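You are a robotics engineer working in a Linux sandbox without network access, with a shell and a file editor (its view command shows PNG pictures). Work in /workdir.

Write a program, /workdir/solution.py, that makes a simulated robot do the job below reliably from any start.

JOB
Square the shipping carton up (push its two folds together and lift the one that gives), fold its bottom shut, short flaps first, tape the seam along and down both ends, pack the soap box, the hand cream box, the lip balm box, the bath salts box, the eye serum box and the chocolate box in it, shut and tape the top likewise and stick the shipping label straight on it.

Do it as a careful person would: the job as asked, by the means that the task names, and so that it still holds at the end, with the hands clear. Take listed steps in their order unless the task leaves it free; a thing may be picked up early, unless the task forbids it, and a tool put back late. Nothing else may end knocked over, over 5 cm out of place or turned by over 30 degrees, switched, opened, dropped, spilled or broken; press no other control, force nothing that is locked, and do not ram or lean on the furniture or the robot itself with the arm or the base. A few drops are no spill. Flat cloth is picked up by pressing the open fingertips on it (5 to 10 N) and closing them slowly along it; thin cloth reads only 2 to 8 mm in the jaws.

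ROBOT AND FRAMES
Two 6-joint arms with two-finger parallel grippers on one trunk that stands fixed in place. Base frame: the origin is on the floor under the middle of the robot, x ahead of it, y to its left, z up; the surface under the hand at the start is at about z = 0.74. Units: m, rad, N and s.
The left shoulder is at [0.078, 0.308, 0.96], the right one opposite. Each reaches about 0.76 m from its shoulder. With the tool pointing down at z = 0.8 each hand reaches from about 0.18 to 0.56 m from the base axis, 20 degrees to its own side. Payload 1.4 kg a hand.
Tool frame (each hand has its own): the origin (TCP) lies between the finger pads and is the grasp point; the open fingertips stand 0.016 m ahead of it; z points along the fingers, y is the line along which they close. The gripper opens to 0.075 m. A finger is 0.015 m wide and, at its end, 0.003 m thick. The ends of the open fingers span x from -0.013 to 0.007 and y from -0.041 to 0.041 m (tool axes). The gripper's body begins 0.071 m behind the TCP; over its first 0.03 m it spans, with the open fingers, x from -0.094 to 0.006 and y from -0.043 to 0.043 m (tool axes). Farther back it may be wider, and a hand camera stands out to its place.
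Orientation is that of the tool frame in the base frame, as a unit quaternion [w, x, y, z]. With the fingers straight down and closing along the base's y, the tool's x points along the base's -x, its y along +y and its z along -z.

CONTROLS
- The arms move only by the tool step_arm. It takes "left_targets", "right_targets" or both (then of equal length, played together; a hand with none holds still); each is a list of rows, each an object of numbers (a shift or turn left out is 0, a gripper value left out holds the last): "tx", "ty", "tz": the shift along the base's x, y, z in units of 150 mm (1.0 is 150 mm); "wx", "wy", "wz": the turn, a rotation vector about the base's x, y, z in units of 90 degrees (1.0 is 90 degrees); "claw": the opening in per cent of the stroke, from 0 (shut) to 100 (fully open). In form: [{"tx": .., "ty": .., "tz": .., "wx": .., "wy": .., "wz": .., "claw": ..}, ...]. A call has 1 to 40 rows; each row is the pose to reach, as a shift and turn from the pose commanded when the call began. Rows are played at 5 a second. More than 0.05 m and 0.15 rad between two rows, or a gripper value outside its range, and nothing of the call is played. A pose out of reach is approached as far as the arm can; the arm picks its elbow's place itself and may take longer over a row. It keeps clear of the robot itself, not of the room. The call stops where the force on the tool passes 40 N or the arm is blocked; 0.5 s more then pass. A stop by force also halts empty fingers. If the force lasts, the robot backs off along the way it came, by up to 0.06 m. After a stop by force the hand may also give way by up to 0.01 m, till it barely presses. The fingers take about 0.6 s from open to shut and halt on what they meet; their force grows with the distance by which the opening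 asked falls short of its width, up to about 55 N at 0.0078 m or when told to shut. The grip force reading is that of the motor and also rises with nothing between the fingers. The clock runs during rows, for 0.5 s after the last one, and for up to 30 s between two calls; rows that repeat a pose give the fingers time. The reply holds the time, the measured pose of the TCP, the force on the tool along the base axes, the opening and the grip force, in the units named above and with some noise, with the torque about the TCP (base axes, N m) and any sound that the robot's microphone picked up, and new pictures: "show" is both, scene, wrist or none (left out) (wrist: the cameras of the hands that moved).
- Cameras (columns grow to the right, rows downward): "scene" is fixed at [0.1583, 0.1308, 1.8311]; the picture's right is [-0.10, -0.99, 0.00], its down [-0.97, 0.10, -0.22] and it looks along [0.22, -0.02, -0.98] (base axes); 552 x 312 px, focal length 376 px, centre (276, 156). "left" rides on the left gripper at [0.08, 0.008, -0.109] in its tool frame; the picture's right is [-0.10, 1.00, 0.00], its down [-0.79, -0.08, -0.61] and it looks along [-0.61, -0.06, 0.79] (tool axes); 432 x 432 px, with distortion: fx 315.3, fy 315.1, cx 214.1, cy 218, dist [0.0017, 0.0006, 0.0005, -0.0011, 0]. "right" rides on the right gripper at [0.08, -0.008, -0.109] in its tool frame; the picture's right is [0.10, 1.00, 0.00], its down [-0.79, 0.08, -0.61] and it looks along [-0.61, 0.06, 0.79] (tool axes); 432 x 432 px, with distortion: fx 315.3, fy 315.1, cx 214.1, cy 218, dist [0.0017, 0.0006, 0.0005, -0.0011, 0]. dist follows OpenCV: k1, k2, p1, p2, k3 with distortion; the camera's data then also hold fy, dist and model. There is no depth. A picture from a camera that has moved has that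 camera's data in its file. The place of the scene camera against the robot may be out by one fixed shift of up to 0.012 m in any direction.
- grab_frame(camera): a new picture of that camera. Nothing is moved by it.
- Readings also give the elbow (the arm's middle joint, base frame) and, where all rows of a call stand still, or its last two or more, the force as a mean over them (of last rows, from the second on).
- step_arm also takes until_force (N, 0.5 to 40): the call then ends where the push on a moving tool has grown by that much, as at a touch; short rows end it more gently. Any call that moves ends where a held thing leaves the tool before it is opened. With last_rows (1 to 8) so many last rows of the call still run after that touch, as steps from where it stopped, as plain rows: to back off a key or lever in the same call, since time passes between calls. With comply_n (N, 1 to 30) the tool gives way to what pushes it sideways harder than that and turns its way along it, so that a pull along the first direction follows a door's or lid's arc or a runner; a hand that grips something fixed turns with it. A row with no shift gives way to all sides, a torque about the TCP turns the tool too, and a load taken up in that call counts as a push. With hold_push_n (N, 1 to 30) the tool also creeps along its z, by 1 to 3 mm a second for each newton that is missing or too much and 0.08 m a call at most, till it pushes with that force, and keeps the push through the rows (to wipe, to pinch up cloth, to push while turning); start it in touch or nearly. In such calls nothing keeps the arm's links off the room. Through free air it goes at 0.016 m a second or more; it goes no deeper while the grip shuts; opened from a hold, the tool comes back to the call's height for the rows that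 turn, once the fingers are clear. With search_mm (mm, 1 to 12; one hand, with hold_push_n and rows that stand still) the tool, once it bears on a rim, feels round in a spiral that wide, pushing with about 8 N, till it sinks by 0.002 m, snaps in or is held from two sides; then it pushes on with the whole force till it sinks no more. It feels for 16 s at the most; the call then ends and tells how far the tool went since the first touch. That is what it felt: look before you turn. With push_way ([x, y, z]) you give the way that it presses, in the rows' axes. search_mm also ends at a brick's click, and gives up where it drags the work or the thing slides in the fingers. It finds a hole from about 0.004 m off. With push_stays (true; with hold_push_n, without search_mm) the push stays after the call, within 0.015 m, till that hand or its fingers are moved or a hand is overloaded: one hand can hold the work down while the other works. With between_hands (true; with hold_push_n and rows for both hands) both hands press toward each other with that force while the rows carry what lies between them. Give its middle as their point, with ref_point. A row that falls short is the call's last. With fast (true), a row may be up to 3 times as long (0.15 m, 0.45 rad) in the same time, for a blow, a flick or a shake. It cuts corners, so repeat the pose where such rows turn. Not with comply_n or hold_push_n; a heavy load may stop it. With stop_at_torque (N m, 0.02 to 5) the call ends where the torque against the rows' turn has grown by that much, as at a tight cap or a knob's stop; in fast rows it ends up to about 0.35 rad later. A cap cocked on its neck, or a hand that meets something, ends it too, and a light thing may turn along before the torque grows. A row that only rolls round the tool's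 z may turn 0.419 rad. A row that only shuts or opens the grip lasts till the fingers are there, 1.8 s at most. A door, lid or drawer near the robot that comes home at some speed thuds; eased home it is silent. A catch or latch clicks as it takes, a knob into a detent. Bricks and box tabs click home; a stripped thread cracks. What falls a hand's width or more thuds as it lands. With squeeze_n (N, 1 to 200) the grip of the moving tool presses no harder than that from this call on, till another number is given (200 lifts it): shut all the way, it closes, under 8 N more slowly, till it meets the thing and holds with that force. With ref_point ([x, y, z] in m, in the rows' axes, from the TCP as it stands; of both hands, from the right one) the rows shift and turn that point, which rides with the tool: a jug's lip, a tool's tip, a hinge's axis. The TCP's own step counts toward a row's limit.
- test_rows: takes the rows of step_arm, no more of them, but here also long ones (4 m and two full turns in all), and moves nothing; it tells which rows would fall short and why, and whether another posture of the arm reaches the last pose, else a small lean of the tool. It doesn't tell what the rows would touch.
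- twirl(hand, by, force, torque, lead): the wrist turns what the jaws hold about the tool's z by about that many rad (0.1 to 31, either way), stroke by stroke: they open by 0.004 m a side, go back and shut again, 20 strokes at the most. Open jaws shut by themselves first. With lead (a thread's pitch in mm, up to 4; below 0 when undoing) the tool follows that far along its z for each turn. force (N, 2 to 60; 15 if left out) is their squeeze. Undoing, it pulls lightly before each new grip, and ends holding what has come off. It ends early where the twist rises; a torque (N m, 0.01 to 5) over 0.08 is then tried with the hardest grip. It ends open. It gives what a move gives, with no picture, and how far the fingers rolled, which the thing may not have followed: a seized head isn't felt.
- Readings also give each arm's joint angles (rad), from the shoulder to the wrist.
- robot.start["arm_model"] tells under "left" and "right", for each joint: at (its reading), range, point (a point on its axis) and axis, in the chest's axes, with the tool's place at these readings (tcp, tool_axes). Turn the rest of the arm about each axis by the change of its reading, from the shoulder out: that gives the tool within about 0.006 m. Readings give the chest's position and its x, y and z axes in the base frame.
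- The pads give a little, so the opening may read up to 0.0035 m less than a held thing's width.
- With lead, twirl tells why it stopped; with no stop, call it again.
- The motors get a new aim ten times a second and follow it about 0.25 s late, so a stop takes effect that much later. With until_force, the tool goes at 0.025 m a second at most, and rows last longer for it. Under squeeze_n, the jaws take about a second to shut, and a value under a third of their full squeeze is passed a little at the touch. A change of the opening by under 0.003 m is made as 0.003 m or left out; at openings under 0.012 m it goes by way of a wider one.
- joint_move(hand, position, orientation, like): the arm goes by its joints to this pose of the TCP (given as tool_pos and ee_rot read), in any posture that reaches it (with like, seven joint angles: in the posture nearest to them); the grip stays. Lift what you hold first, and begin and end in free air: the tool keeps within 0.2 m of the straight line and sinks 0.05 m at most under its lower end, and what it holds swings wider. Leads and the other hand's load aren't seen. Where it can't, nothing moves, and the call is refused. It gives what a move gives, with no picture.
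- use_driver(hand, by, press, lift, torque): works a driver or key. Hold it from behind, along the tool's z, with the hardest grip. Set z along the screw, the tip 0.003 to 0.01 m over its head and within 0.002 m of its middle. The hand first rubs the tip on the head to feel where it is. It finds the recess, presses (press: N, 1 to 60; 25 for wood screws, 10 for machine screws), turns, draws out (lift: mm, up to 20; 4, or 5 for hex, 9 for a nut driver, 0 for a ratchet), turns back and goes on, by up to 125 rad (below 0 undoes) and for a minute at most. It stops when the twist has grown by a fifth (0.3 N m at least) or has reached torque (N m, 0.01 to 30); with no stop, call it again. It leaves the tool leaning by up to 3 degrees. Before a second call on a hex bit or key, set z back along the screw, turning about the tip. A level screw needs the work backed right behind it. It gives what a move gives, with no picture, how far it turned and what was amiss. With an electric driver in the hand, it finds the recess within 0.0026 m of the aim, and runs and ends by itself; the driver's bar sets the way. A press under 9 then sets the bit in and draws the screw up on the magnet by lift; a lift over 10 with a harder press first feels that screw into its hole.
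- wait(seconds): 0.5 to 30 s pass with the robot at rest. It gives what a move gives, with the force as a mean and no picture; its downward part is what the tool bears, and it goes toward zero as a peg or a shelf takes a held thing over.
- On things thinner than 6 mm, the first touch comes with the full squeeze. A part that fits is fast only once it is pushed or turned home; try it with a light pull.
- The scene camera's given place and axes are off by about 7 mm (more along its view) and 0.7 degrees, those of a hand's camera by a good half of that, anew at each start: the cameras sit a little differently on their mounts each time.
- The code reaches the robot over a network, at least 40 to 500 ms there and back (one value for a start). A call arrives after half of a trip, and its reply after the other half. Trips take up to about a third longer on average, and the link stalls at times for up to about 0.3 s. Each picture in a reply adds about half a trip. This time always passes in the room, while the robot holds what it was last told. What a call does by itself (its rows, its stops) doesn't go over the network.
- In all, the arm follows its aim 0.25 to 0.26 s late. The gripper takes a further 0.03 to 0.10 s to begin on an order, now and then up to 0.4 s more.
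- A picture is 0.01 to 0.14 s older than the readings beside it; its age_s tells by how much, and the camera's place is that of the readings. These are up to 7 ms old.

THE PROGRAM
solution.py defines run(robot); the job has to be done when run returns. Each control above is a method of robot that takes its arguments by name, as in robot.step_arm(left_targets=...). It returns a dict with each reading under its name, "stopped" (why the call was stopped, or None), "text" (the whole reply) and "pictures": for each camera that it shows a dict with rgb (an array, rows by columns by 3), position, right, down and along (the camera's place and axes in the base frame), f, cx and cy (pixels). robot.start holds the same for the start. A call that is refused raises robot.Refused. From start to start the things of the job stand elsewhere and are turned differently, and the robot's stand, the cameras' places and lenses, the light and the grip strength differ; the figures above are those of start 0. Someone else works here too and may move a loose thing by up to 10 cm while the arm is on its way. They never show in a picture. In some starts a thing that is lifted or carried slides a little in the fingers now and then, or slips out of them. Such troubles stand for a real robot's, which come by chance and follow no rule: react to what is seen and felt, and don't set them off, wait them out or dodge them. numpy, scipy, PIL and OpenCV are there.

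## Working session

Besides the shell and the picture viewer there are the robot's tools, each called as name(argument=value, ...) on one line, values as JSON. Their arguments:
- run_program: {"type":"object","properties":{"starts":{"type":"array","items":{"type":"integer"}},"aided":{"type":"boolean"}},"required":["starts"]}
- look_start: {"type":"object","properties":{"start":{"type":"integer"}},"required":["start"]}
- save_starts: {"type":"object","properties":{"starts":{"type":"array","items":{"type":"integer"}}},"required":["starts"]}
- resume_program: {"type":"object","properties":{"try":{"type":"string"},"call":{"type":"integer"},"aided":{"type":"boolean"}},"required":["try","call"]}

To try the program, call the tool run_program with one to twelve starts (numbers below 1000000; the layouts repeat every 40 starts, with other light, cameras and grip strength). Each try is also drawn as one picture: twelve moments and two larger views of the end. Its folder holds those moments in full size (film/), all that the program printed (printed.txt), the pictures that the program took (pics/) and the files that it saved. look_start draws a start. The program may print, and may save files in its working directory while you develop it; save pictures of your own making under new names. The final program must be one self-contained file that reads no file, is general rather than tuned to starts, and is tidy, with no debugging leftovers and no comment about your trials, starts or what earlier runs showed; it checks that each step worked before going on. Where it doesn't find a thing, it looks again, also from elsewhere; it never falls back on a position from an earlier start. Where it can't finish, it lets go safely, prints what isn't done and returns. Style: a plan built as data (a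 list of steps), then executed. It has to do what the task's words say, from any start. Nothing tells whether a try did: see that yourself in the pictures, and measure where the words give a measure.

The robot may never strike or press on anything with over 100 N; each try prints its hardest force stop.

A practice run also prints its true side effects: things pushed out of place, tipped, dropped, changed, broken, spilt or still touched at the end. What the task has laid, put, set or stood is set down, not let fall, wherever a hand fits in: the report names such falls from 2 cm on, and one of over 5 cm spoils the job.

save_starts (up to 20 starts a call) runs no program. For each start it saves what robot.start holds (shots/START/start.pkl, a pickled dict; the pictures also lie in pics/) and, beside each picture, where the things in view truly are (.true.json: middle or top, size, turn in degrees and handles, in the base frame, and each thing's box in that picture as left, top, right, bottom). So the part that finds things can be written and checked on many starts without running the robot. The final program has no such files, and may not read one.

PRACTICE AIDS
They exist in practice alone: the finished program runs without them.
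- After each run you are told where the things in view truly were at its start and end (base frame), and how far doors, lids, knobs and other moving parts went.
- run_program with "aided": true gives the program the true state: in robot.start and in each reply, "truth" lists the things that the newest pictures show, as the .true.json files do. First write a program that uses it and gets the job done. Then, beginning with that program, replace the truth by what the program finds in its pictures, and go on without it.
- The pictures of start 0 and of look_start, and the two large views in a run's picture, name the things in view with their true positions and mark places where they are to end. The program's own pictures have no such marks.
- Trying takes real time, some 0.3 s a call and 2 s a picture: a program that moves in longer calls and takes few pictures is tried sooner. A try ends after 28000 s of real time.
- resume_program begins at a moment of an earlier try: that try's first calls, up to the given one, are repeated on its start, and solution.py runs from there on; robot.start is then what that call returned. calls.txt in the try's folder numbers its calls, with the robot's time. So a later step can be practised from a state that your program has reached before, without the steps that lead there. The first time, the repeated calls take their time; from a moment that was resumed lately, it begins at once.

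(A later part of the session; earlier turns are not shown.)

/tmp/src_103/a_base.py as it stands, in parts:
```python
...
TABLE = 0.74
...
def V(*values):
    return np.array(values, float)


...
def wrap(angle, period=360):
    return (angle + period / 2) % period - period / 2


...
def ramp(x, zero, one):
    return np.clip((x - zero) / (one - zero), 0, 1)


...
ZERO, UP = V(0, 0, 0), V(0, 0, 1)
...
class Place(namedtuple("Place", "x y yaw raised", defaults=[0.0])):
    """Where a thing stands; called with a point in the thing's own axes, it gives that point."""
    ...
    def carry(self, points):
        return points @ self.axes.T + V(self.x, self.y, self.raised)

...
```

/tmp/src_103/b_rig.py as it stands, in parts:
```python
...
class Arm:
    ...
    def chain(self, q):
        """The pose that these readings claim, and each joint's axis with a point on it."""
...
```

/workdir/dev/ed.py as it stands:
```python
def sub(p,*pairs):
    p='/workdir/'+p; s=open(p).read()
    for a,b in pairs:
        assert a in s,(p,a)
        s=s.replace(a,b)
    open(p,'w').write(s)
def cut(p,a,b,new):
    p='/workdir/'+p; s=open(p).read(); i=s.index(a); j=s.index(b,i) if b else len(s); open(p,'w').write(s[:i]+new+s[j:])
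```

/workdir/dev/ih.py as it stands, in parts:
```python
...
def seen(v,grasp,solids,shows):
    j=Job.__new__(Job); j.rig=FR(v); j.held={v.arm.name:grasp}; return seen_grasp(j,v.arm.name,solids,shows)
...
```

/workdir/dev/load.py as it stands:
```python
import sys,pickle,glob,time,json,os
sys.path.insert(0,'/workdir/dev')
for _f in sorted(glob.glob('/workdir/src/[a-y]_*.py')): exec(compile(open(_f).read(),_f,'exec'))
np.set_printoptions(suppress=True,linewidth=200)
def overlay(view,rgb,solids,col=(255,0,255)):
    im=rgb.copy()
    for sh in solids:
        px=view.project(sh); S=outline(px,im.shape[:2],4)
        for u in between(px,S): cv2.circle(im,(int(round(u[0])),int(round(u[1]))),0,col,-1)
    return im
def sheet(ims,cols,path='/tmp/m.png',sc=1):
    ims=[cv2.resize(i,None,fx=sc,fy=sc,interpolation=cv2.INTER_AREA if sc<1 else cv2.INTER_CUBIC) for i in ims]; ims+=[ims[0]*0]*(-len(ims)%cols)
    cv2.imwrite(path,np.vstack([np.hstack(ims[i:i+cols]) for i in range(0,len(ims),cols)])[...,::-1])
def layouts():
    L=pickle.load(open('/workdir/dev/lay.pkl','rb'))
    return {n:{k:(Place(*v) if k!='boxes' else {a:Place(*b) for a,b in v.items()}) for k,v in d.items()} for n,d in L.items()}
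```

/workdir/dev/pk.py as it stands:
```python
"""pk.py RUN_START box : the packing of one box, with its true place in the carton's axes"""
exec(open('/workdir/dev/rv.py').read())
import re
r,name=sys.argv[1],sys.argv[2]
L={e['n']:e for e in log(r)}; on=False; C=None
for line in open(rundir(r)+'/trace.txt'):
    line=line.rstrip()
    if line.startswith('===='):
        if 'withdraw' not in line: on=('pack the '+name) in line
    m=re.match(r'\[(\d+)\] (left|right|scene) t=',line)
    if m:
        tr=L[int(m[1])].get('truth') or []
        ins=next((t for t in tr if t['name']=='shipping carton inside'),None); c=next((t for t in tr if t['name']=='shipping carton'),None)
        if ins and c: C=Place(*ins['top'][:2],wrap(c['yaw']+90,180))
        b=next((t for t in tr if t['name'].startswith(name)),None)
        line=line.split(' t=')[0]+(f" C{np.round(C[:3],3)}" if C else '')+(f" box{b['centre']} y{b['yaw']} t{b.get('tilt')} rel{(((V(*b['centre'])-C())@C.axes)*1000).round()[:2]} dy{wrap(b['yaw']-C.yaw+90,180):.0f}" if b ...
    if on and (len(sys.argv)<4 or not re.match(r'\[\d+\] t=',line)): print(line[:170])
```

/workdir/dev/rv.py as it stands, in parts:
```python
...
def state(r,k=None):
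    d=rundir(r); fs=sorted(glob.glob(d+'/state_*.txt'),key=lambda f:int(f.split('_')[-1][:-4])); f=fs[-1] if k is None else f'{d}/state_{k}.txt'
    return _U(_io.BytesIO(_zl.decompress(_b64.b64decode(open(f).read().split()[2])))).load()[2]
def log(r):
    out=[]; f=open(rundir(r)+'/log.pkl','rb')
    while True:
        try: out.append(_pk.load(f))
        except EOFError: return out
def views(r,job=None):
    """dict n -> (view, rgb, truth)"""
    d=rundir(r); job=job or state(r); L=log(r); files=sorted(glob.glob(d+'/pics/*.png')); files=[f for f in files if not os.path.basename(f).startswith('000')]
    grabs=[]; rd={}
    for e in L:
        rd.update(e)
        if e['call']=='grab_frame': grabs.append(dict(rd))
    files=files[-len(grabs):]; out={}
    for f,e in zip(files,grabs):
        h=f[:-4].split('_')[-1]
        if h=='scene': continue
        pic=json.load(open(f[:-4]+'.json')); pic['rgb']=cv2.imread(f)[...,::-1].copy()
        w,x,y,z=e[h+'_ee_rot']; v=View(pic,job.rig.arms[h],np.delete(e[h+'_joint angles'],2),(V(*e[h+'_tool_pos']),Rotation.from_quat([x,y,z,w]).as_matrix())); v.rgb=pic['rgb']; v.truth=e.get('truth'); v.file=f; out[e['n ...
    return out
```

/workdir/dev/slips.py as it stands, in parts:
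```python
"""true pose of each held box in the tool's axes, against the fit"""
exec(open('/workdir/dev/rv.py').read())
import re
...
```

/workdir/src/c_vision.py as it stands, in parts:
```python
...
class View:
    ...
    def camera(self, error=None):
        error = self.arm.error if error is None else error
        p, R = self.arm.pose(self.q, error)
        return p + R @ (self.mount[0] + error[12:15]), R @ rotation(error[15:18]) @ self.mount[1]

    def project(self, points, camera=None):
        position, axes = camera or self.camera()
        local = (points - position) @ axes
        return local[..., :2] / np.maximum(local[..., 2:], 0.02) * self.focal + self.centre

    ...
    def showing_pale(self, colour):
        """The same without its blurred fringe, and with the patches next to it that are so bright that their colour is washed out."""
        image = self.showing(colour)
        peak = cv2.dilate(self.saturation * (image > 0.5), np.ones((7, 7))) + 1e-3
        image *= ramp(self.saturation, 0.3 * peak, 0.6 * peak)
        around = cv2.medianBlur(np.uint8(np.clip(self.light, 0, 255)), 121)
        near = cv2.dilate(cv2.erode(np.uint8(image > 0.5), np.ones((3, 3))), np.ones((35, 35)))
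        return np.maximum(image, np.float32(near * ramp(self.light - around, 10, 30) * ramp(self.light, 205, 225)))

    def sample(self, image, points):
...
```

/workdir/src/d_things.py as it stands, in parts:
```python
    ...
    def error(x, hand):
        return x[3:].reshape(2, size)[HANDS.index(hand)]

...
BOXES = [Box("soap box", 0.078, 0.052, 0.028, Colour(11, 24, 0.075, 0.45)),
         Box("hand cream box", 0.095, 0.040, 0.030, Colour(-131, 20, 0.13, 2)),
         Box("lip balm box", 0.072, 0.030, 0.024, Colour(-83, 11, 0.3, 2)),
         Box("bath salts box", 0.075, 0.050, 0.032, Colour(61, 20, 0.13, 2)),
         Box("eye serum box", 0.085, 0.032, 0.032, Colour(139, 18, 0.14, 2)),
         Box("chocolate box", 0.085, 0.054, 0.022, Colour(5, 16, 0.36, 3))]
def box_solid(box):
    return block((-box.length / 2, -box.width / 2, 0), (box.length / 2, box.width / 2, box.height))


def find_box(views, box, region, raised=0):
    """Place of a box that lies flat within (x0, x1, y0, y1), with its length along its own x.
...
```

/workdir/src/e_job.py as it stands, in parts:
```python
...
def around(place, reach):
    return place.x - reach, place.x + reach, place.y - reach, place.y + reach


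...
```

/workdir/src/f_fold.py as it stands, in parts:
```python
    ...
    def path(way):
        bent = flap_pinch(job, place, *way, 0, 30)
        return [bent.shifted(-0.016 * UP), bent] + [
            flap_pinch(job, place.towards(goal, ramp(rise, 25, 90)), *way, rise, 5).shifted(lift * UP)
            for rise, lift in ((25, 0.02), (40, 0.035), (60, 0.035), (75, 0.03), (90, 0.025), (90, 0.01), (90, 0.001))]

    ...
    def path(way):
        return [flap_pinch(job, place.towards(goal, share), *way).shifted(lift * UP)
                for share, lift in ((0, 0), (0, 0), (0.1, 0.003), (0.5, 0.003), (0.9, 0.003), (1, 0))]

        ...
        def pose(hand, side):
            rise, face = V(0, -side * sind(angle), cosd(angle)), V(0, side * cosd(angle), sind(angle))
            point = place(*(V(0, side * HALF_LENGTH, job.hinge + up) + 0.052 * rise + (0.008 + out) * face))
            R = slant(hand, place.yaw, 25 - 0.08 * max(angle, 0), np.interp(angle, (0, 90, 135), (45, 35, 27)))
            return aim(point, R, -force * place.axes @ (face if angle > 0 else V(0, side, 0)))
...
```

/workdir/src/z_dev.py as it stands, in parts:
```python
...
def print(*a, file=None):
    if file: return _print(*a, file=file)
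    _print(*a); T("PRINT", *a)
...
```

```bash
cd /workdir; for d in runs/09[89]_* runs/10[0-4]_*; do awk -v d=$(basename $d) '/^====/{if($2!="None")s=$0} /NOTE/{print d, s, $0}' $d/trace.txt; done | sed -E 's/\[[0-9]+\] NOTE//; s/[0-9]+(\.[0-9]+)? N/N/g' | grep -i -E "leant|bump|touch" | cut -c1-130 | sort | uniq -c | sort -k2 | head -40
cat > /tmp/v.py <<'E'
exec(open('/workdir/dev/rv.py').read())
vs=views('104_146'); b=BOXES[1]; ims=[]
for n in (221,223):
    v=vs[n]; im=overlay(v,v.rgb,[Place(0.229,0.472,7).carry(box_solid(b)+TABLE*UP)]); ims+= [im, np.uint8(np.nan_to_num(v.showing_pale(b.colour),nan=0.3)*255)[...,None].repeat(3,2)]
sheet(ims,4,sc=0.8)
E
python3 /tmp/v.py
```

```text
     13 102_start64 ==== 19 pack the eye serum box  ['the left forearm leant on something, up to N']
      7 102_start67 ==== 3 bring the flat carton within easy reach  ['the right forearm leant on something, up to N']
      2 102_start67 ==== 4 square the carton up  ['the right forearm leant on something, up to N']
      8 102_start76 ==== 19 pack the eye serum box  ['the left forearm leant on something, up to N']
      4 104_start126 ==== 19 pack the eye serum box  ['the left forearm leant on something, up to N']Traceback (most recent call last):
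  File "/tmp/v.py", line 4, in <module>
    v=vs[n]; im=overlay(v,v.rgb,[Place(0.229,0.472,7).carry(box_solid(b)+TABLE*UP)]); ims+= [im, np.uint8(np.nan_to_num(v.showing_pale(b.colour),nan=0.3)*255)[...,None].repeat(3,2)]
                ~~~~~~~^^^^^^^^^^^^^^^^^^^^^^^^^^^^^^^^^^^^^^^^^^^^^^^^^^^^^^^^^^^^^
  File "<string>", line 8, in overlay
  File "/workdir/src/c_vision.py", line 94, in outline
    hull = cv2.convexHull(corners.astype(np.float32), returnPoints=False)[:, 0]
           ~~~~~~~~~~~~~~^^^^^^^^^^^^^^^^^^^^^^^^^^^^^^^^^^^^^^^^^^^^^^^^
cv2.error: OpenCV(4.12.0) /io/opencv/modules/imgproc/src/convhull.cpp:143: error: (-215:Assertion failed) total >= 0 && (depth == CV_32F || depth == CV_32S) in function 'convexHull'
```

View /tmp/m.png

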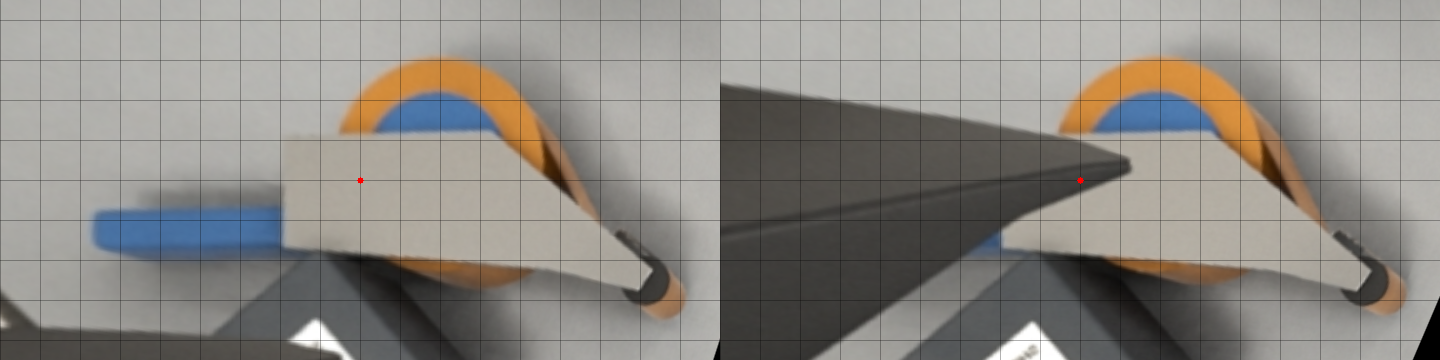

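```bash
cd /workdir; sed -i 's/\[Place(0.229,0.472,7).carry(box_solid(b)+TABLE\*UP)\]/[Place(0.229,0.472,7).carry(box_solid(b)[None]+TABLE*UP)]/' /tmp/v.py; python3 /tmp/v.py; for r in 102_64 102_76; do python3 dev/pk.py $r "eye serum" | grep -v "fit " | grep -B4 -A4 -m1 leant; done; python3 - <<'E'
exec(open('/workdir/dev/rv.py').read())
for r,n in (('104_126',350),):
    L={e['n']:e for e in log(r)}; job=state(r); arm=job.rig.arms['left']
    q=np.delete(L[n]['left_joint angles'],2); p,R,ax,pts=arm.chain(q+arm.error[:6]); print(q, pts.round(3), p.round(3), R.round(2), L[n].get('left_elbow'))
    print(L[n]['text'][-400:])
E
```

```text
[389] left C[0.402 0.086 7.   ] box[0.406, 0.108, 0.921] y-173.0 t90 rel[ 7. 21.] dy-90
    GRASP left [0.8 4.3 5.8]
[390] t=963 | l [0.379 0.141 0.793] e[ 3 -1  1] r0 F[-2  1 -1] op31
[391] t=965 | l [0.382 0.137 0.766] e[ 6 -5  7] r1 F[ 0 -0  1] op31
[392] NOTE ['the left forearm leant on something, up to 6 N']
[392] t=966 | l [0.392 0.133 0.759] e[16 -9 16] r4 F[-1  1  2] op31
[393] NOTE ['the left forearm leant on something, up to 7 N']
[393] t=968 | l [0.394 0.132 0.758] e[ 18 -10  15] r4 F[ 0 -0  2] op39
[394] NOTE ['the left forearm leant on something, up to 7 N']
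[430] t=1014 | l [0.37  0.135 0.795] e[ 0 -1  3] r1 F[ 3 -2 -0] op31
[431] t=1016 | l [0.371 0.136 0.763] e[2 0 4] r1 F[ 2 -1  0] op31
[432] t=1016 | l [0.372 0.134 0.76 ] e[ 5 -2  5] r1 F[ 2 -1  1] op31
[433] t=1017 | l [0.375 0.134 0.758] e[10 -4  4] r2 F[ 2 -3 -0] op31
[434] NOTE ['the left forearm leant on something, up to 6 N']
[434] t=1019 | l [0.38  0.13  0.751] e[16 -8 13] r4 F[-3  0  0] op31
[435] NOTE ['the left forearm leant on something, up to 5 N']
[435] t=1020 | l [0.38  0.13  0.751] e[16 -8 13] r4 F[-1  0  1] op39
[436] NOTE ['the left forearm leant on something, up to 5 N']
[ 0.574  0.833  1.456  0.977  1.459 -0.827] [[0.06  0.3   0.96 ]
 [0.077 0.289 0.96 ]
 [0.242 0.183 1.137]
 [0.429 0.063 1.017]
 [0.421 0.068 0.943]
 [0.421 0.068 0.943]] [0.382 0.101 0.779] [[-0.17  0.97 -0.19]
 [ 0.98  0.16 -0.06]
 [-0.03 -0.19 -0.98]] [0.2409, 0.183, 1.138]
: [-0.03, -0.01, -0.01]
right_opening: 0.075
right_grip_force: 0.0
right_joint angles: [0.55, -0.545, 0.0, 1.845, 1.499, 1.576, -0.002]
right_elbow: [-0.0389, -0.3609, 1.1862]
left joints allow a turn about the tool's z of: [1.222, -2.967]
the left forearm leant on something, up to 4 N
chest position: [-0.0001, -0.0001, 0.9602]
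chest axes: [[1.0, 0.0, 0.0001], [0.0, 1.0, 0.0], [-0.0001, 0.0, 1.0]]
```

View /tmp/m.png

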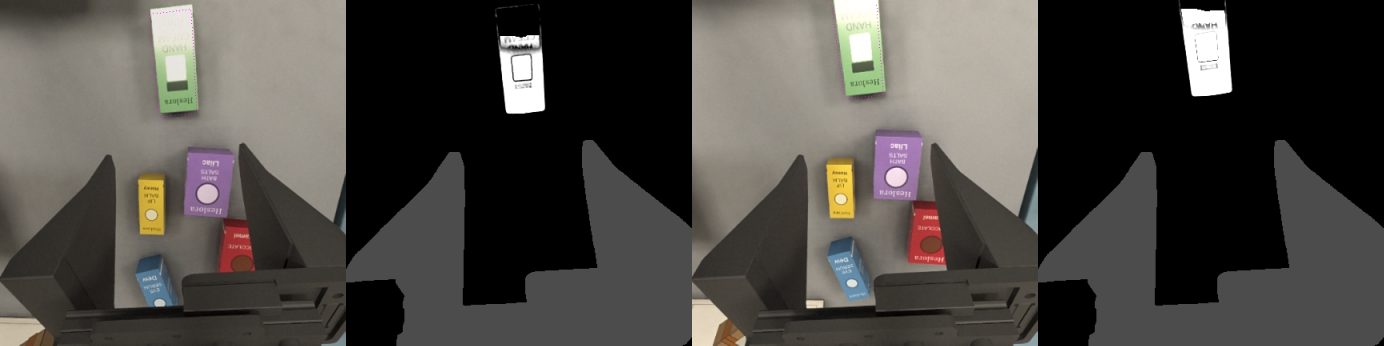

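```bash
cd /workdir; sed -n '/^def slant/,/^def backed/p' src/f_fold.py | head -20; sed -n '/^# -* folding/,$p' src/f_fold.py; cat src/h_turn.py
```

```text
def slant(hand, yaw, pitch, lean, roll=0):
    """Fingers pointing down, but ahead by pitch and towards the other hand by lean."""
    return Rz(yaw) @ Ry(-pitch) @ Rx(-SIDE[hand] * lean) @ Rz(SIDE[hand] * roll) @ DOWN


def both(pose, **extra):
    """A stage in which each hand has the aim pose(hand, side)."""
    return {hand: pose(hand, SIDE[hand]) for hand in HANDS} | extra


def shut(stage):
    return {hand: stage[hand]._replace(claw=0) for hand in HANDS if hand in stage}


def make_room(job, grip):
    """Nudge aside what lies so near a fold that a slanted finger would land on it."""
    flat, stages = job.flat, [{}, {"step": 0.008}, {"step": 0.006}, {}, {"step": 0.03}]
    things = {"left": [job.boxes[box.name].carry(box_solid(box)) for box in BOXES],
              "right": [job.gun.carry(GUN_ROLL), job.gun.carry(GUN_HANDLE)]}
    for hand, room in (("left", 0.054), ("right", 0.04)):
# ---------------------------------------------------------------- turning the carton over

PIVOT_OFF_MIDDLE = 0.0185


def turn_over(job):
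    """Two quarter turns about the length: the open left fingers turn one end, the right fingertip is the pivot."""
    if is_top_up(job):
        return
    rig, half = job.rig, HALF_LENGTH + CARD_THICKNESS

    def pose(place, z, turn, force=0, out=0, **extra):
        way = place.axes[:, 1]
        R = place.axes @ Ry(turn - 232) @ Rx(-128) @ Rz(90) @ DOWN
        return {"left": aim(place(0, half + out, z), R, -force * way, V(0.007, 0, 0.016), 0.05),
                "right": aim(place(0, -half - 0.002 - out, z), slant("right", place.yaw, 20, 45), force * way, claw=0), **extra}

    carton, middle, last = job.carton, job.spot._replace(yaw=6), job.spot._replace(yaw=10)
    first = Place(*carton.place(PIVOT_OFF_MIDDLE * carton.lying)[:2], carton.place.yaw)
    quarters = [(first, middle, (0.845, 0.895, 0.8185)), (first if carton.lying else middle, last, (0.8185, 0.872, 0.811))]
    job.guesses = [Carton(last, 0, (0, 0, 0, 0), 0, HINGE_TOP_UP), carton,
                   carton._replace(place=Place(*middle(PIVOT_OFF_MIDDLE)[:2], middle.yaw), lying=-1)]
    rig.swing(**pose(first, 0.92, 0, out=0.06))
    for start, end, heights in quarters[abs(carton.lying):]:
        low, high, down = heights
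        rig.move(pose(start, low, 0, out=0.02, step=0.03), pose(start, low, 0), pose(start, low, 0, 8, hold=2),
                 pose(start, low + 0.02, 0, 8),
                 *(pose(start.towards(end, share), z, 90 * share, 8, step=0.02) for share, z in
                   ((0.15, high - 0.01), (0.35, high), (0.55, high), (0.8, high - 0.02), (1, down + 0.015))),
                 pose(end, down - 0.004, 90, 8, step=0.005), pose(end, down - 0.002, 90), pose(end, down, 90, out=0.02))
    rig.move(pose(last, 0.93, 62, out=0.07), step=0.03)


def is_top_up(job):
    look_at_carton(job)
    return job.hinge == HINGE_TOP_UP


def spread_short_flaps(job):
    """Bend the short top flaps outwards, so that a hand fits into the carton."""
    keep_at_spot(job)
    expect_flaps(job, (-66, -66, 0, 0))
    rig, place = job.rig, job.carton.place

    def pressed(angle, force, out=0, up=0, **extra):
        def pose(hand, side):
            rise, face = V(0, side * sind(angle), cosd(angle)), V(0, -side * cosd(angle), sind(angle))
            point = place(*(V(0, side * HALF_LENGTH, job.hinge + up) + 0.052 * rise + (0.004 + out) * face))
            return aim(point, slant(hand, place.yaw, 15, np.interp(angle, (60, 115), (14, 22))), -force * place.axes @ face)
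        return both(pose, **extra)

    rig.swing(**shut(pressed(0, 0, 0.025, 0.06)))
    rig.move(pressed(0, 0, 0.02, step=0.02), pressed(0, 0),
             *(pressed(angle, force) for angle, force in ((10, 4), (30, 5), (60, 6), (90, 6), (115, 6))))
    rig.wait(8)
    rig.move(pressed(115, 0), pressed(90, 0), pressed(60, 0), pressed(40, 0, 0.005), pressed(30, 0, 0.01, 0.04), step=0.015)


def short_flaps_spread(job):
    look_at_carton(job)
    return max(job.carton.flaps[:2]) < -45
```

```bash
cd /workdir; sed -n '/^def keep_at_spot/,$p' src/f_fold.py
```

```text
def keep_at_spot(job):
    """Haul the carton back if it has got far from where it is worked at."""
    goal = folding_spot(job)
    if job.carton.place.distance(goal) > 0.035 or abs(job.carton.place.yaw - goal.yaw) > 12:
        haul(job, goal)
        look_at_carton(job)


def ready_to_fold(job):
    look_at_carton(job)
    return not job.carton.lying and is_at(job, folding_spot(job))


def fold_short_flaps(job):
    """Fold both short flaps in well past level and hold them there, so that they stay about level."""
    keep_at_spot(job)
    expect_flaps(job, (85, 85) + job.carton.flaps[2:])
    rig, place = job.rig, job.carton.place

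    def pressed(angle, force, out=0, up=0, **extra):
        def pose(hand, side):
            rise, face = V(0, -side * sind(angle), cosd(angle)), V(0, side * cosd(angle), sind(angle))
            point = place(*(V(0, side * HALF_LENGTH, job.hinge + up) + 0.052 * rise + (0.008 + out) * face))
            R = slant(hand, place.yaw, 25 - 0.08 * max(angle, 0), np.interp(angle, (0, 90, 135), (45, 35, 27)))
            return aim(point, R, -force * place.axes @ (face if angle > 0 else V(0, side, 0)))
        return both(pose, **extra)

    if min(job.carton.flaps[:2]) < -15:
        outside = both(lambda hand, side: pressed(-80, 0, 0.015)[hand].shifted(0.03 * side * place.axes[:, 1]))
        rig.swing(**shut(both(lambda hand, side: outside[hand].shifted(0.09 * UP))))
        rig.move(outside | {"step": 0.02}, pressed(-80, 0, 0.015), pressed(-70, 8, hold=2), pressed(-50, 8), pressed(-25, 6))
    else:
        rig.swing(**shut(pressed(0, 0, 0.07, 0.03)))
        rig.move(pressed(0, 0, 0.02, step=0.03), pressed(0, 0))
    rig.move(*(pressed(angle, 6) for angle in (0, 30, 60, 90, 115, 135)))
    rig.wait(12)
    depth = job.hinge - max(rig.point(hand)[2] for hand in HANDS)
    rig.move(*(pressed(angle, 0) for angle in (110, 80, 50, 20)), pressed(0, 0, 0.05, 0.05), step=0.02)
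    look_at_carton(job)
    if depth < 0.03:
        raise Trouble("a short flap did not go far enough down")


def fold_long_flaps(job):
    """Crease the near flap and then the far one; each time the other hand keeps the carton from sliding.

    On its way down a long flap catches on the short flaps' edges, and slides over them under a steady push.
    """
    keep_at_spot(job)
    expect_flaps(job, (85, 85, 50, 50))
    job.bare = set(HANDS)
    rig, place, hinge, more = job.rig, job.carton.place, job.hinge, min(job.failures, 4)

    def flap(hand, angle, force, out, up, aside):
        side = SIDE[hand]
        rise, face = V(-side * sind(angle), 0, cosd(angle)), V(side * cosd(angle), 0, sind(angle))
        point = V(side * HALF_WIDTH, side * aside, hinge + up) + (0.005 + out) * face
        if hand == "left":
            return aim(place(*point + 0.052 * rise), slant(hand, place.yaw, 14 + 60 * aside, 52, -25), -force * place.axes @ face)
        lever, pitch, lean = (np.interp(angle, (0, 55, 90), values) for values in ((0.057, 0.053, 0.048), (45, 42, 33), (35, 32, 22)))
        return aim(place(*point + lever * rise), slant(hand, place.yaw, pitch, lean, 10), -force * place.axes @ face)

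    def flaps(far, near, far_force=0, near_force=0, out=0, up=0, aside=0, **extra):
        return {"left": flap("left", far, far_force, out, up, aside), "right": flap("right", near, near_force, out, up, aside), **extra}

    def wall(across=0, out=0, up=0):
        return aim(place(-HALF_WIDTH - 0.008 - out, 0, hinge + up - 0.02), slant("right", place.yaw, 38, 32, 55),
                   place.axes @ V(across, 0, 0))

    def hooked(angle, force=0, out=0, **extra):
        """The flat of the left fingers lies across the far flap's edge, so that it cannot slip over it."""
        share, rise, face = ramp(angle, 40, 62), Ry(-angle) @ UP, Ry(-max(angle, 48)) @ V(1, 0, 0)
        point = place(*(V(HALF_WIDTH, mix(-0.022, -0.012, share), hinge) + mix(FLAP, 0.057, share) * rise + (0.005 + out) * face))
        R = slant("left", place.yaw, np.interp(angle, (30, 90), (35, 12)), 45, -90)
        return {"left": aim(point, R, -force * place.axes @ face, mix(V(-0.005, -0.01, -0.024), TIP, share)),
                "right": wall(force * face[0]), **extra}

    def is_past_the_catch():
        return (rig.point("left") - rig.point("right")) @ place.axes[:, 0] < 0.101

    clear = {"left": hooked(0, 0, 0.03)["left"].shifted(V(0, 0.12, 0.04)), "right": wall(0, 0.03, 0.1)}
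    if job.carton.flaps[3] < LONG_FLAP_FOLDED:
        rig.swing(**shut(flaps(0, 0, out=0.025, up=0.05, aside=0.17)))
        rig.move(flaps(0, 0, out=0.03, up=0.012, aside=0.12, step=0.03), flaps(0, 0, out=0.03, up=0.012, step=0.025),
                 flaps(0, 0, out=0.005), flaps(3, 3, 5, 5), flaps(15, 18, 7, 7), flaps(20, 30, 7.5, 7.5))
        for force in np.arange(8.5, 13, 0.4):
            rig.move(flaps(20, 42, 7.5, force, hold=4))
            if is_past_the_catch():
                rig.move(flaps(20, 55, 5.5, 10, hold=2), flaps(18, 70, 3.5, 10), flaps(15, 88, 0.5, 11))
                rig.wait(5)
                rig.move(flaps(12, 88), flaps(10, 60), step=0.015)
                break
        rig.move(flaps(0, 35, out=0.02))
    else:
        rig.swing(**shut(clear))
    if job.carton.flaps[2] < LONG_FLAP_FOLDED:
        rig.move(hooked(0, 0, 0.02, right=wall(0, 0.02, 0.05)), {"right": wall(0, 0.015)}, hooked(0), step=0.015)
        rig.move(hooked(10, 7), hooked(28, 8), hooked(42, 9 + more, hold=10), hooked(52, 11 + more, hold=3),
                 hooked(62, 11 + more, hold=2), hooked(75, 10), hooked(88, 12), may_stop=True)
        rig.wait(5)
        rig.move(hooked(88), hooked(65, right=wall(0, 0.015)), hooked(45, 0, 0.015, right=wall(0, 0.02, 0.03)))
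    rig.move(clear, step=0.03)


def long_flaps_folded(job):
    look_at_carton(job)
    return min(job.carton.flaps[2:]) > LONG_FLAP_FOLDED
```

```bash
cd /workdir; cat > /tmp/lip.py <<'E'
exec(open('/workdir/dev/rv.py').read())
import re
for d in sorted(glob.glob('/workdir/runs/10[1-4]_start*')):
    r=os.path.basename(d).replace('start','')
    if not os.path.exists(d+'/state_17.txt'): continue
    job=state(r,17); arm=job.rig.arms['left']; L={e['n']:e for e in log(r)}; n0=int(open(d+'/state_17.txt').read().split()[0])
    def tr(n,name): return next((t for t in L[n].get('truth') or [] if t['name']==name or t['name'].startswith(name+' box')),None)
    def tcp(n): return arm.pose(np.delete(L[n]['left_joint angles'],2))
    ns=[n for n in range(n0+1,n0+45) if n in L and 'left_opening' in L[n]]
    held=[n for n in ns if 0.026<L[n]['left_opening']<0.032]
    if not held: continue
    a=held[0]; b=a
    while b+1 in held: b+=1
    after=next(n for n in range(b,b+10) if L[n]['call']=='grab_frame')
    ins,c=tr(after,'shipping carton inside'),tr(after,'shipping carton'); 
    if not ins: continue
    C=Place(*ins['top'][:2],wrap(c['yaw']+90,180)); rel=lambda p:((V(*p)-C())@C.axes*1000)[:2].round(1)
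    fit=[l for l in open(d+'/trace.txt').read().split(f'\n[{a}] ')[0].split('\n') if 'fit' in l][-1]; fx=[float(v) for v in fit.split('[')[1].split(']')[0].split()]
    t0=tr(a-1,'lip balm'); t1=tr(after,'lip balm'); tb=tr(b,'lip balm')
    if not (t0 and t1): continue
    B=Place(*fx); p,R=tcp(a)
    print(r,'vis err',((V(*fx[:2],0)-V(*t0['centre']))@B.axes*1000)[:2].round(1),'tcp-seen',((p-B())@B.axes*1000)[:2].round(1),'carton err',rel(job.carton.place()),'tcp',rel(tcp(b)[0]),'box',tb and rel(tb['centre']),'end',rel(t1['centre']))
E
python3 /tmp/lip.py;  python3 dev/pk.py 104_142 "lip balm" | grep -v "fit " | sed -n '10,48p'
```

```text
102_43 vis err [1. 0.] tcp-seen [0.5 0. ] carton err [-4.7  2.8] tcp [-3.7  3.8] box [-0.4  7.1] end [-1.4  7.1]
102_49 vis err [-0.3  2.2] tcp-seen [-1.1  0.6] carton err [-3.  -8.1] tcp [-3. -7.] box [ -3.1 -10.6] end [ -3.1 -10.6]
102_51 vis err [1. 2.] tcp-seen [0.1 0.3] carton err [-1.  -7.1] tcp [-1.  -5.4] box [ 1.9 -6.4] end [ 1.9 -6.4]
102_54 vis err [-0.8  2.9] tcp-seen [-0.7 -0.1] carton err [-5.7  3.6] tcp [-5.2  5.9] box [-3.5  5.4] end [-3.5  5.4]
102_56 vis err [-0.3 -0.9] tcp-seen [-1.  -0.5] carton err [-3.3  0.7] tcp [-1.4  2.5] box [1.5 2.8] end [1.5 2.8]
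102_60 vis err [3. 4.] tcp-seen [-0.3  0.4] carton err [ 0.3 -2. ] tcp [ 1.  -3.5] box [ 2.9 -7.5] end [ 2.9 -7.5]
102_64 vis err [2.2 3.6] tcp-seen [-1.4 -0.6] carton err [2.4 3.5] tcp [1.4 3.8] box [1.5 3.8] end [1.5 3.8]
102_76 vis err [ 3.1 -0.4] tcp-seen [-0.5 -0.3] carton err [-3.4 -4.1] tcp [-6.  -3.2] box [-3.4 -2.6] end [-3.4 -2.6]
102_77 vis err [1. 5.] tcp-seen [-2.1 -0. ] carton err [-1.5 -5.2] tcp [-3.6 -3.4] box [-3.  -5.6] end [-2.2 -6.7]
102_80 vis err [ 1.3 -0.6] tcp-seen [-1. -1.] carton err [-5.1 -5.5] tcp [-5.2 -4.6] box [ 0.2 -5.1] end [ 1.2 -5.3]
102_82 vis err [1. 3.] tcp-seen [-0.9 -1.5] carton err [-1.4 -3.1] tcp [-0.5 -2.6] box [ 0.5 -3.1] end [ 0.5 -3.1]
104_124 vis err [1.  2.8] tcp-seen [-1.7 -0.1] carton err [-1.1 -0.6] tcp [35.2 -0.7] box [38.1 -1.7] end [38.2 -0.7]
104_125 vis err [-1.  -0.1] tcp-seen [-1.4  0.5] carton err [-3.2 -8.9] tcp [34.  -9.7] box [ 37.7 -10.7] end [ 39.9 -10.1]
104_126 vis err [-2.5  1.4] tcp-seen [-2.1 -0.1] carton err [-3.1 -5.1] tcp [34.7 -6.5] box [ 41.8 -10.7] end [ 40.9 -10.5]
104_128 vis err [2.3 2.8] tcp-seen [1.4 0.4] carton err [-3.8 -2.2] tcp [34. -3.] box [38.2 -1.3] end [37.5  0.8]
104_132 vis err [3.1 0.6] tcp-seen [-2.6 -0.2] carton err [-4.9 -3.1] tcp [31.5 -4. ] box [34.8 -4.1] end [35.2 -2.1]
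104_135 vis err [0. 1.] tcp-seen [-1.1  0.1] carton err [-2.1 -9.2] tcp [34.9 -9.9] box [39.  -8.9] end [38.2 -7.8]
104_138 vis err [-0.7  1.2] tcp-seen [-0.5  1.8] carton err [-4.5 -0. ] tcp [33.1 -0.7] box [38.3 -1. ] end [37.6  1.1]
104_142 vis err [-1.4  1.7] tcp-seen [-1.2 -1.2] carton err [-2.4 -7.7] tcp [35.1 -9.2] box [35.1 -8.6] end [35.2 -7.6]
104_143 vis err [0. 1.] tcp-seen [-0.7  0.3] carton err [-1.6 -2.6] tcp [35.3 -3.3] box [36.  -3.3] end [37.3 -1.5]
[279] t=731 | l [0.397 0.072 0.931] e[-1  0  1] r0 F[-3  3 -0] op29
[280] t=733 | l [0.425 0.073 0.823] e[-1 -2  1] r1 F[-2  1  1] op29
[281] t=734 | l [0.425 0.074 0.791] e[-1 -2  2] r0 F[-1  0  1] op29
[282] t=735 | l [0.427 0.076 0.79 ] e[-0 -2  3] r0 F[1 0 0] op29
[283] t=736 | l [0.427 0.075 0.777] e[-1 -3  6] r1 F[ 0 -0  4] op29
[284] t=738 | l [0.426 0.076 0.774] e[-2 -1  3] r0 F[-0 -0  1] op37
[285] t=741 | l [0.398 0.072 0.929] e[-1 -0 -1] r0 F[-2  2 -0] op37
[286] t=745 | l [0.375 0.083 1.018] e[-1 -1 -3] r1 F[-0  0 -2] op75
[287] left C[0.4  0.08 9.  ] box[0.436, 0.078, 0.789] y-172.0 t87 rel[35. -8.] dy89
PRINT pack the lip balm box: that did not work
==== None withdraw
[289] t=749 | l [0.375 0.091 1.056] e[-1  0 -2] r7 F[ 3 -1  2] op75 GIVE7 | r [ 0.17  -0.229  1.1  ] e[ 2  1 -3] r10 F[-0 -0 -0] op75 GIVE10
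[290] t=752 | l [0.18  0.222 1.065] e[-0 -1 -0] r1 F[-1 -1  1] op75 | r [ 0.179 -0.224  1.066] e[ 1 -1  0] r0 F[ 0  1 -0] op75
[291] t=756 | l [0.255 0.193 1.036] e[-1  1 -0] r1 F[ 0  0 -2] op75 | r [ 0.246 -0.047  1.025] e[ 1 -1  1] r1 F[-0 -2 -1] op75
[292] left C[0.4  0.08 9.  ] box[0.436, 0.078, 0.789] y-172.0 t87 rel[35. -8.] dy89
[293] right C[0.4  0.08 9.  ] box[0.436, 0.078, 0.789] y-172.0 t87 rel[35. -8.] dy89
[294] t=761 | l [0.18  0.223 1.064] e[ 1  1 -1] r1 F[0 0 0] op75 | r [ 0.179 -0.223  1.065] e[ 1 -0 -1] r0 F[ 0 -0 -0] op75
==== 17 pack the lip balm box
[295] t=762 | r [ 0.179 -0.223  1.065] e[ 1 -0 -1] r1 F[-1  1 -0] op75
[296] t=765 | l [0.375 0.097 1.021] e[-2  1 -0] r1 F[-2  0 -2] op75
[297] left C[0.4  0.08 9.  ] box[0.436, 0.078, 0.789] y-172.0 t87 rel[35. -8.] dy89
[298] t=770 | l [0.397 0.077 0.932] e[-0  1  2] r0 F[ 2 -2  1] op42
[299] t=772 | l [0.42  0.074 0.825] e[-0 -0  3] r1 F[-0 -1  1] op42
[300] t=774 | l [0.42  0.072 0.781] e[-0 -2  4] r1 F[-0  0  1] op42
[301] t=775 | l [0.424 0.073 0.78 ] e[ 3 -3  7] r1 F[ 0 -0  2] op42
[302] t=776 | l [0.428 0.073 0.778] e[10 -4  8] r2 F[2 0 3] op42
[303] t=779 | l [0.425 0.072 0.785] e[ 7 -4 14] r2 F[-1  1  4] op0
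[304] t=781 | l [0.423 0.075 0.78 ] e[ 5 -2  9] r1 F[-1  1  2] op42
PRINT pack the lip balm box: the lip balm box is not between the fingers
==== None withdraw
[306] t=785 | l [0.421 0.08  0.944] e[-0  2 -4] r1 F[-2  1 -2] op54 | r [ 0.168 -0.229  1.101] e[ 1  1 -2] r10 F[ 0 -0  0] op75 GIVE10
[307] t=788 | l [0.18  0.223 1.065] e[0 0 1] r1 F[2 0 1] op75 | r [ 0.178 -0.223  1.068] e[-0 -0  2] r0 F[0 0 1] op75
[308] t=792 | l [0.254 0.193 1.036] e[-2  0 -0] r1 F[1 0 2] op75 | r [ 0.244 -0.048  1.026] e[-1 -1  1] r1 F[-0 -2 -1] op75
[309] left C[0.4  0.08 9.  ] box[0.448, 0.079, 0.789] y-172.0 t87 rel[47. -8.] dy89
[310] right C[0.4  0.08 9.  ] box[0.448, 0.079, 0.789] y-172.0 t87 rel[47. -8.] dy89
[311] t=798 | l [0.18  0.223 1.063] e[ 1  0 -1] r1 F[ 1  1 -1] op75 | r [ 0.179 -0.223  1.066] e[ 1  0 -0] r1 F[ 1  0 -0] op75
==== 17 pack the lip balm box
[312] t=798 | r [ 0.179 -0.223  1.065] e[ 1 -1 -1] r1 F[-0 -1 -1] op75
[313] t=801 | l [0.374 0.095 1.02 ] e[-3 -0 -1] r1 F[-3 -0 -2] op75
```

```bash
cd /workdir; cp -r src /tmp/src_104; cat > /tmp/e.py <<'E'
exec(open('/workdir/dev/ed.py').read())
sub('src/c_vision.py',
("""        near = cv2.dilate(cv2.erode(np.uint8(image > 0.5), np.ones((3, 3))), np.ones((35, 35)))
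        return np.maximum(image, np.float32(near * ramp(self.light - around, 10, 30) * ramp(self.light, 205, 225)))
""","""        core = cv2.erode(np.uint8(image > 0.5), np.ones((5, 5))) > 0
        image = np.maximum(image, np.float32(ramp(self.light - around, 10, 30) * ramp(self.light, 205, 225)))
        _, labels = cv2.connectedComponents(np.uint8(image > 0.3))
        return image * cv2.dilate(np.uint8(np.isin(labels, labels[core])), np.ones((5, 5)))
"""))
E
cat > /tmp/reg.py <<'E'
exec(open('/workdir/dev/rv.py').read())
out={}
for d in sorted(glob.glob('/workdir/runs/10[24]_start*')):
    r=os.path.basename(d).replace('start','')
    if not os.path.exists(d+'/state_16.txt'): continue
    vs=views(r,state(r,15)); n0=int(open(d+'/state_15.txt').read().split()[0]); seen=Counter()
    for n,v in vs.items():
        if v.arm.name!='left' or n<n0: continue
        p,R=v.arm.pose(v.q)
        for b in BOXES:
            t=next((t for t in v.truth or [] if t['name'].startswith(b.name)),None)
            if not t or t.get('tilt')!=90 and t.get('tilt') not in (88,89): continue
            c=V(*t['centre']); lvl=c[2]-b.height/2-TABLE; inside=lvl>0.004
            px=v.project(c[None])[0]
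            if inside and not (p[2]<1.03 and abs(p[0]-c[0])<0.1 and abs(p[1]-c[1])<0.1): continue
            if not inside and (np.linalg.norm(p+0.14*R[:,2]-c)>0.04): continue
            if seen[b.name,inside]>=1: continue
            seen[b.name,inside]+=1
            f=find_box([v],b,around(Place(*c[:2],0),0.11),round(lvl,3) if inside else 0)
            out[r,n,b.name,inside]=(9999,0,0) if f.x is None else (np.linalg.norm(f.x[:2]-c[:2])*1000,f.share,f.count)
pickle.dump(out,open(sys.argv[1],'wb')); print(len(out))
E
time python3 /tmp/reg.py /tmp/r0.pkl; python3 /tmp/e.py; python3 /tmp/reg.py /tmp/r1.pkl; python3 - <<'E'
import pickle,numpy as np
a,b=(pickle.load(open(f'/tmp/r{i}.pkl','rb')) for i in (0,1))
for x in (a,b): v=np.array(list(x.values())); print(np.median(v,0), (v[:,0]>7).sum(), (v[:,1]<0.7).sum())
for k in a:
    if max(a[k][0],b[k][0])>7 or min(a[k][1],b[k][1])<0.7 : print(k,np.round(a[k],2),np.round(b[k],2))
E
```

```text
216
216
[ 2.60438823  1.         74.        ] 14 37
[ 2.60438823  1.         74.        ] 12 36
('102_43', 297, 'soap box', np.True_) [  6.37   0.63 104.  ] [  6.66   0.62 101.  ]
('102_43', 382, 'eye serum box', np.True_) [  5.57   0.67 102.  ] [ 5.61  0.64 98.  ]
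('102_43', 398, 'chocolate box', np.True_) [ 2.21  0.66 73.  ] [ 2.21  0.66 73.  ]
('102_49', 255, 'hand cream box', np.True_) [ 1.73  0.6  73.  ] [ 1.73  0.6  73.  ]
('102_49', 291, 'bath salts box', np.True_) [ 8.73  0.43 56.  ] [ 8.73  0.43 56.  ]
('102_49', 323, 'eye serum box', np.True_) [ 0.64  0.61 88.  ] [ 0.64  0.61 88.  ]
('102_49', 355, 'chocolate box', np.True_) [ 1.96  0.56 74.  ] [ 1.92  0.57 75.  ]
('102_51', 371, 'eye serum box', np.True_) [ 1.82  0.64 87.  ] [ 1.84  0.64 88.  ]
('102_51', 388, 'chocolate box', np.True_) [ 9.61  0.55 77.  ] [  1.21   0.88 122.  ]
('102_54', 207, 'soap box', np.True_) [ 1.32  0.68 99.  ] [ 1.32  0.68 99.  ]
('102_54', 254, 'hand cream box', np.True_) [14.31  0.44 54.  ] [14.31  0.44 54.  ]
('102_56', 350, 'bath salts box', np.True_) [15.3   0.31 35.  ] [15.3   0.31 35.  ]
('102_56', 368, 'eye serum box', np.True_) [ 5.39  0.65 98.  ] [  5.39   0.67 101.  ]
('102_60', 251, 'hand cream box', np.True_) [ 0.89  0.6  97.  ] [ 0.89  0.61 99.  ]
('102_60', 301, 'bath salts box', np.True_) [21.    0.39 49.  ] [21.    0.39 49.  ]
('102_60', 336, 'chocolate box', np.True_) [ 1.73  0.53 71.  ] [ 1.75  0.53 71.  ]
('102_64', 275, 'soap box', np.True_) [  2.29   0.65 102.  ] [  2.29   0.65 102.  ]
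('102_64', 292, 'lip balm box', np.False_) [9999    0    0] [9999    0    0]
('102_64', 342, 'bath salts box', np.True_) [19.38  0.42 54.  ] [19.38  0.42 54.  ]
('102_64', 353, 'eye serum box', np.False_) [37.76  0.87 54.  ] [37.76  0.87 54.  ]
('102_64', 374, 'eye serum box', np.True_) [ 1.53  0.6  74.  ] [ 1.85  0.58 73.  ]
('102_76', 388, 'bath salts box', np.True_) [13.17  0.52 65.  ] [13.17  0.52 65.  ]
('102_76', 398, 'eye serum box', np.False_) [ 7.35  1.   77.  ] [ 7.35  1.   77.  ]
('102_77', 261, 'hand cream box', np.True_) [  1.24   0.68 110.  ] [  1.24   0.68 110.  ]
('102_77', 325, 'bath salts box', np.True_) [ 1.47  0.62 77.  ] [ 1.47  0.62 77.  ]
('102_77', 343, 'eye serum box', np.True_) [ 4.59  0.6  87.  ] [ 4.59  0.6  87.  ]
('102_77', 359, 'chocolate box', np.True_) [ 1.61  0.53 73.  ] [ 1.6   0.53 73.  ]
('102_80', 230, 'soap box', np.True_) [ 7.48  0.66 95.  ] [ 7.48  0.66 95.  ]
('102_80', 313, 'eye serum box', np.True_) [ 7.03  0.6  81.  ] [ 8.17  0.63 85.  ]
('102_80', 345, 'chocolate box', np.True_) [ 5.36  0.51 65.  ] [ 5.44  0.51 65.  ]
('102_82', 380, 'hand cream box', np.True_) [  1.37   0.69 114.  ] [  0.29   0.62 103.  ]
('102_82', 447, 'eye serum box', np.True_) [ 2.46  0.57 78.  ] [ 2.43  0.57 78.  ]
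('102_82', 478, 'chocolate box', np.True_) [ 0.87  0.59 81.  ] [ 0.93  0.59 81.  ]
('104_124', 234, 'soap box', np.False_) [ 4.47  0.63 55.  ] [ 4.47  0.64 56.  ]
('104_124', 412, 'lip balm box', np.True_) [ 2.41  0.65 30.  ] [ 2.42  0.65 30.  ]
('104_128', 427, 'chocolate box', np.False_) [ 8.72  1.   75.  ] [ 8.72  1.   75.  ]
('104_132', 352, 'lip balm box', np.True_) [ 1.46  0.69 31.  ] [ 1.45  0.67 30.  ]
('104_135', 376, 'lip balm box', np.True_) [ 0.58  0.72 31.  ] [ 0.57  0.7  30.  ]
('104_138', 375, 'lip balm box', np.True_) [ 1.31  0.66 29.  ] [ 1.31  0.66 29.  ]
('104_146', 190, 'soap box', np.False_) [ 0.94  0.62 51.  ] [ 4.95  0.57 47.  ]
('104_146', 221, 'hand cream box', np.False_) [21.11  0.66 56.  ] [ 3.37  0.91 80.  ]
real	1m14.794s
user	1m10.167s
sys	0m2.285s
```

```bash
cd /workdir; cat > /tmp/v.py <<'E'
exec(open('/workdir/dev/rv.py').read())
ims=[]
for r,n,b in (('104_146',190,0),('104_124',234,0),('104_138',375,2)):
    v=views(r)[n]; b=BOXES[b]
    ims+= [v.rgb, np.uint8(np.nan_to_num(v.showing_pale(b.colour),nan=0.3)*255)[...,None].repeat(3,2)]
sheet(ims,6,sc=0.6)
E
python3 /tmp/v.py
```

```text
(no output)
```

View /tmp/m.png

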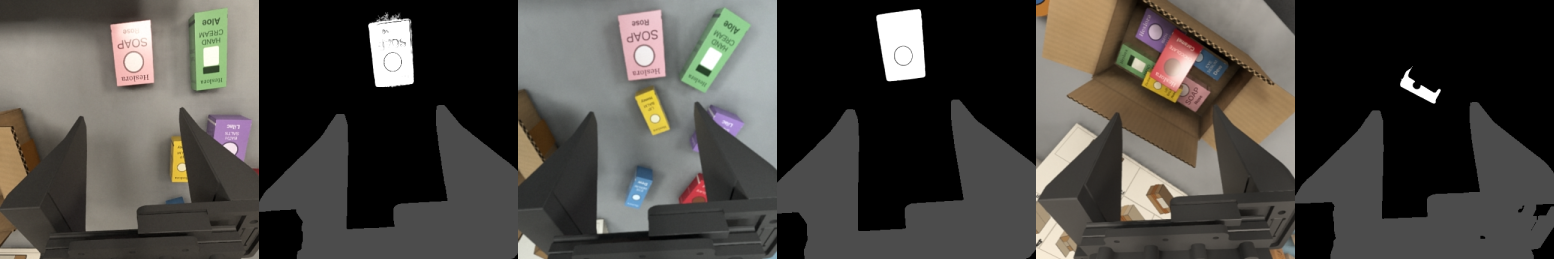

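```bash
cd /workdir; cat > /tmp/v.py <<'E'
exec(open('/workdir/dev/rv.py').read())
ims=[]
for r,n,b in (('104_146',190,0),('104_124',234,0)):
    v=views(r)[n]; b=BOXES[b]; t=next(t for t in v.truth if t['name'].startswith(b.name)); 
    f=find_box([v],b,around(Place(*t['centre'][:2],0),0.11)); print(t['centre'],t['yaw'],f, v.camera()[0].round(3))
    im=overlay(v,v.rgb,[Place(*f.x).carry(box_solid(b)[None]+TABLE*UP)],(0,0,255))
    ims+= [im[:170,130:330]]
sheet(ims,2,sc=3)
E
python3 /tmp/v.py; python3 dev/pk.py 104_146 soap | head -24
```

```text
[0.231, 0.371, 0.754] -85.0 Fit(x=array([0.22614348, 0.37005714, 5.3758051 ]), share=np.float64(0.573170731707317), count=47) [0.253 0.378 1.04 ]
[0.263, 0.379, 0.754] -88.0 Fit(x=array([0.25975931, 0.38208228, 3.55367824]), share=np.float64(0.6436781609195402), count=56) [0.235 0.388 1.032]
==== 15 pack the soap box
[188] t=534 | r [ 0.181 -0.222  1.065] e[ 1 -0 -2] r1 F[-2  0 -2] op75
[189] t=539 | l [0.293 0.374 0.907] e[-1 -1  0] r1 F[ 2  0 -0] op75
[190] left C[ 0.404  0.091 11.   ] box[0.231, 0.371, 0.754] y-85.0 t90 rel[-116.  308.] dy-6
    fit [0.23 0.37 5.49] share 0.62 n 51
    fit [ 0.229  0.371 23.861] share 0.24 n 18
    fit [0.239 0.381 5.546] share 0.54 n 33
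[191] t=542 | l [0.255 0.371 0.767] e[ 2 -1  2] r0 F[ 1 -1  1] op72
[192] t=543 | l [0.253 0.373 0.765] e[ 1 -1  2] r0 F[-1 -1  1] op72
[193] t=545 | l [0.252 0.374 0.764] e[ 0 -0  1] r0 F[ 1 -1  1] op52
[194] t=546 | l [0.254 0.373 0.791] e[ 0  0 -4] r1 F[ 1  0 -1] op52
[195] t=549 | l [0.425 0.376 0.833] e[ 1  1 -1] r3 F[-4  0 -1] op52 GIVE2
[196] t=551 | l [0.425 0.376 0.777] e[ 2  2 -0] r1 F[ 1 -0 -1] op52
[197] t=552 | l [0.424 0.374 0.775] e[ 2  2 -3] r1 F[ 1 -0 -1] op52
[198] t=553 | l [0.422 0.375 0.775] e[ 1  2 -4] r0 F[ 4  0 -2] op52
[199] t=554 | l [0.423 0.375 0.766] e[1 2 2] r0 F[-0  0  1] op52
[200] t=555 | l [0.422 0.374 0.765] e[1 2 2] r0 F[-1  1 -0] op68
[201] t=557 | l [0.441 0.373 0.816] e[-2  1 -3] r4 F[ 0  0 -1] op68 GIVE4
[202] t=559 | l [0.415 0.374 0.914] e[ 1 -0 -1] r0 F[ 4  1 -0] op75
[203] left C[ 0.404  0.091 11.   ] box[0.402, 0.374, 0.754] y-91.0 t90 rel[ 52. 278.] dy-12
    fit [ 0.401  0.377 -0.342] share 0.76 n 65
    fit [ 0.395  0.376 20.804] share 0.27 n 21
    fit [ 0.376  0.373 89.778] share 0.43 n 30
[204] t=562 | l [0.417 0.377 0.768] e[ 2 -0  3] r0 F[0 0 0] op72
```

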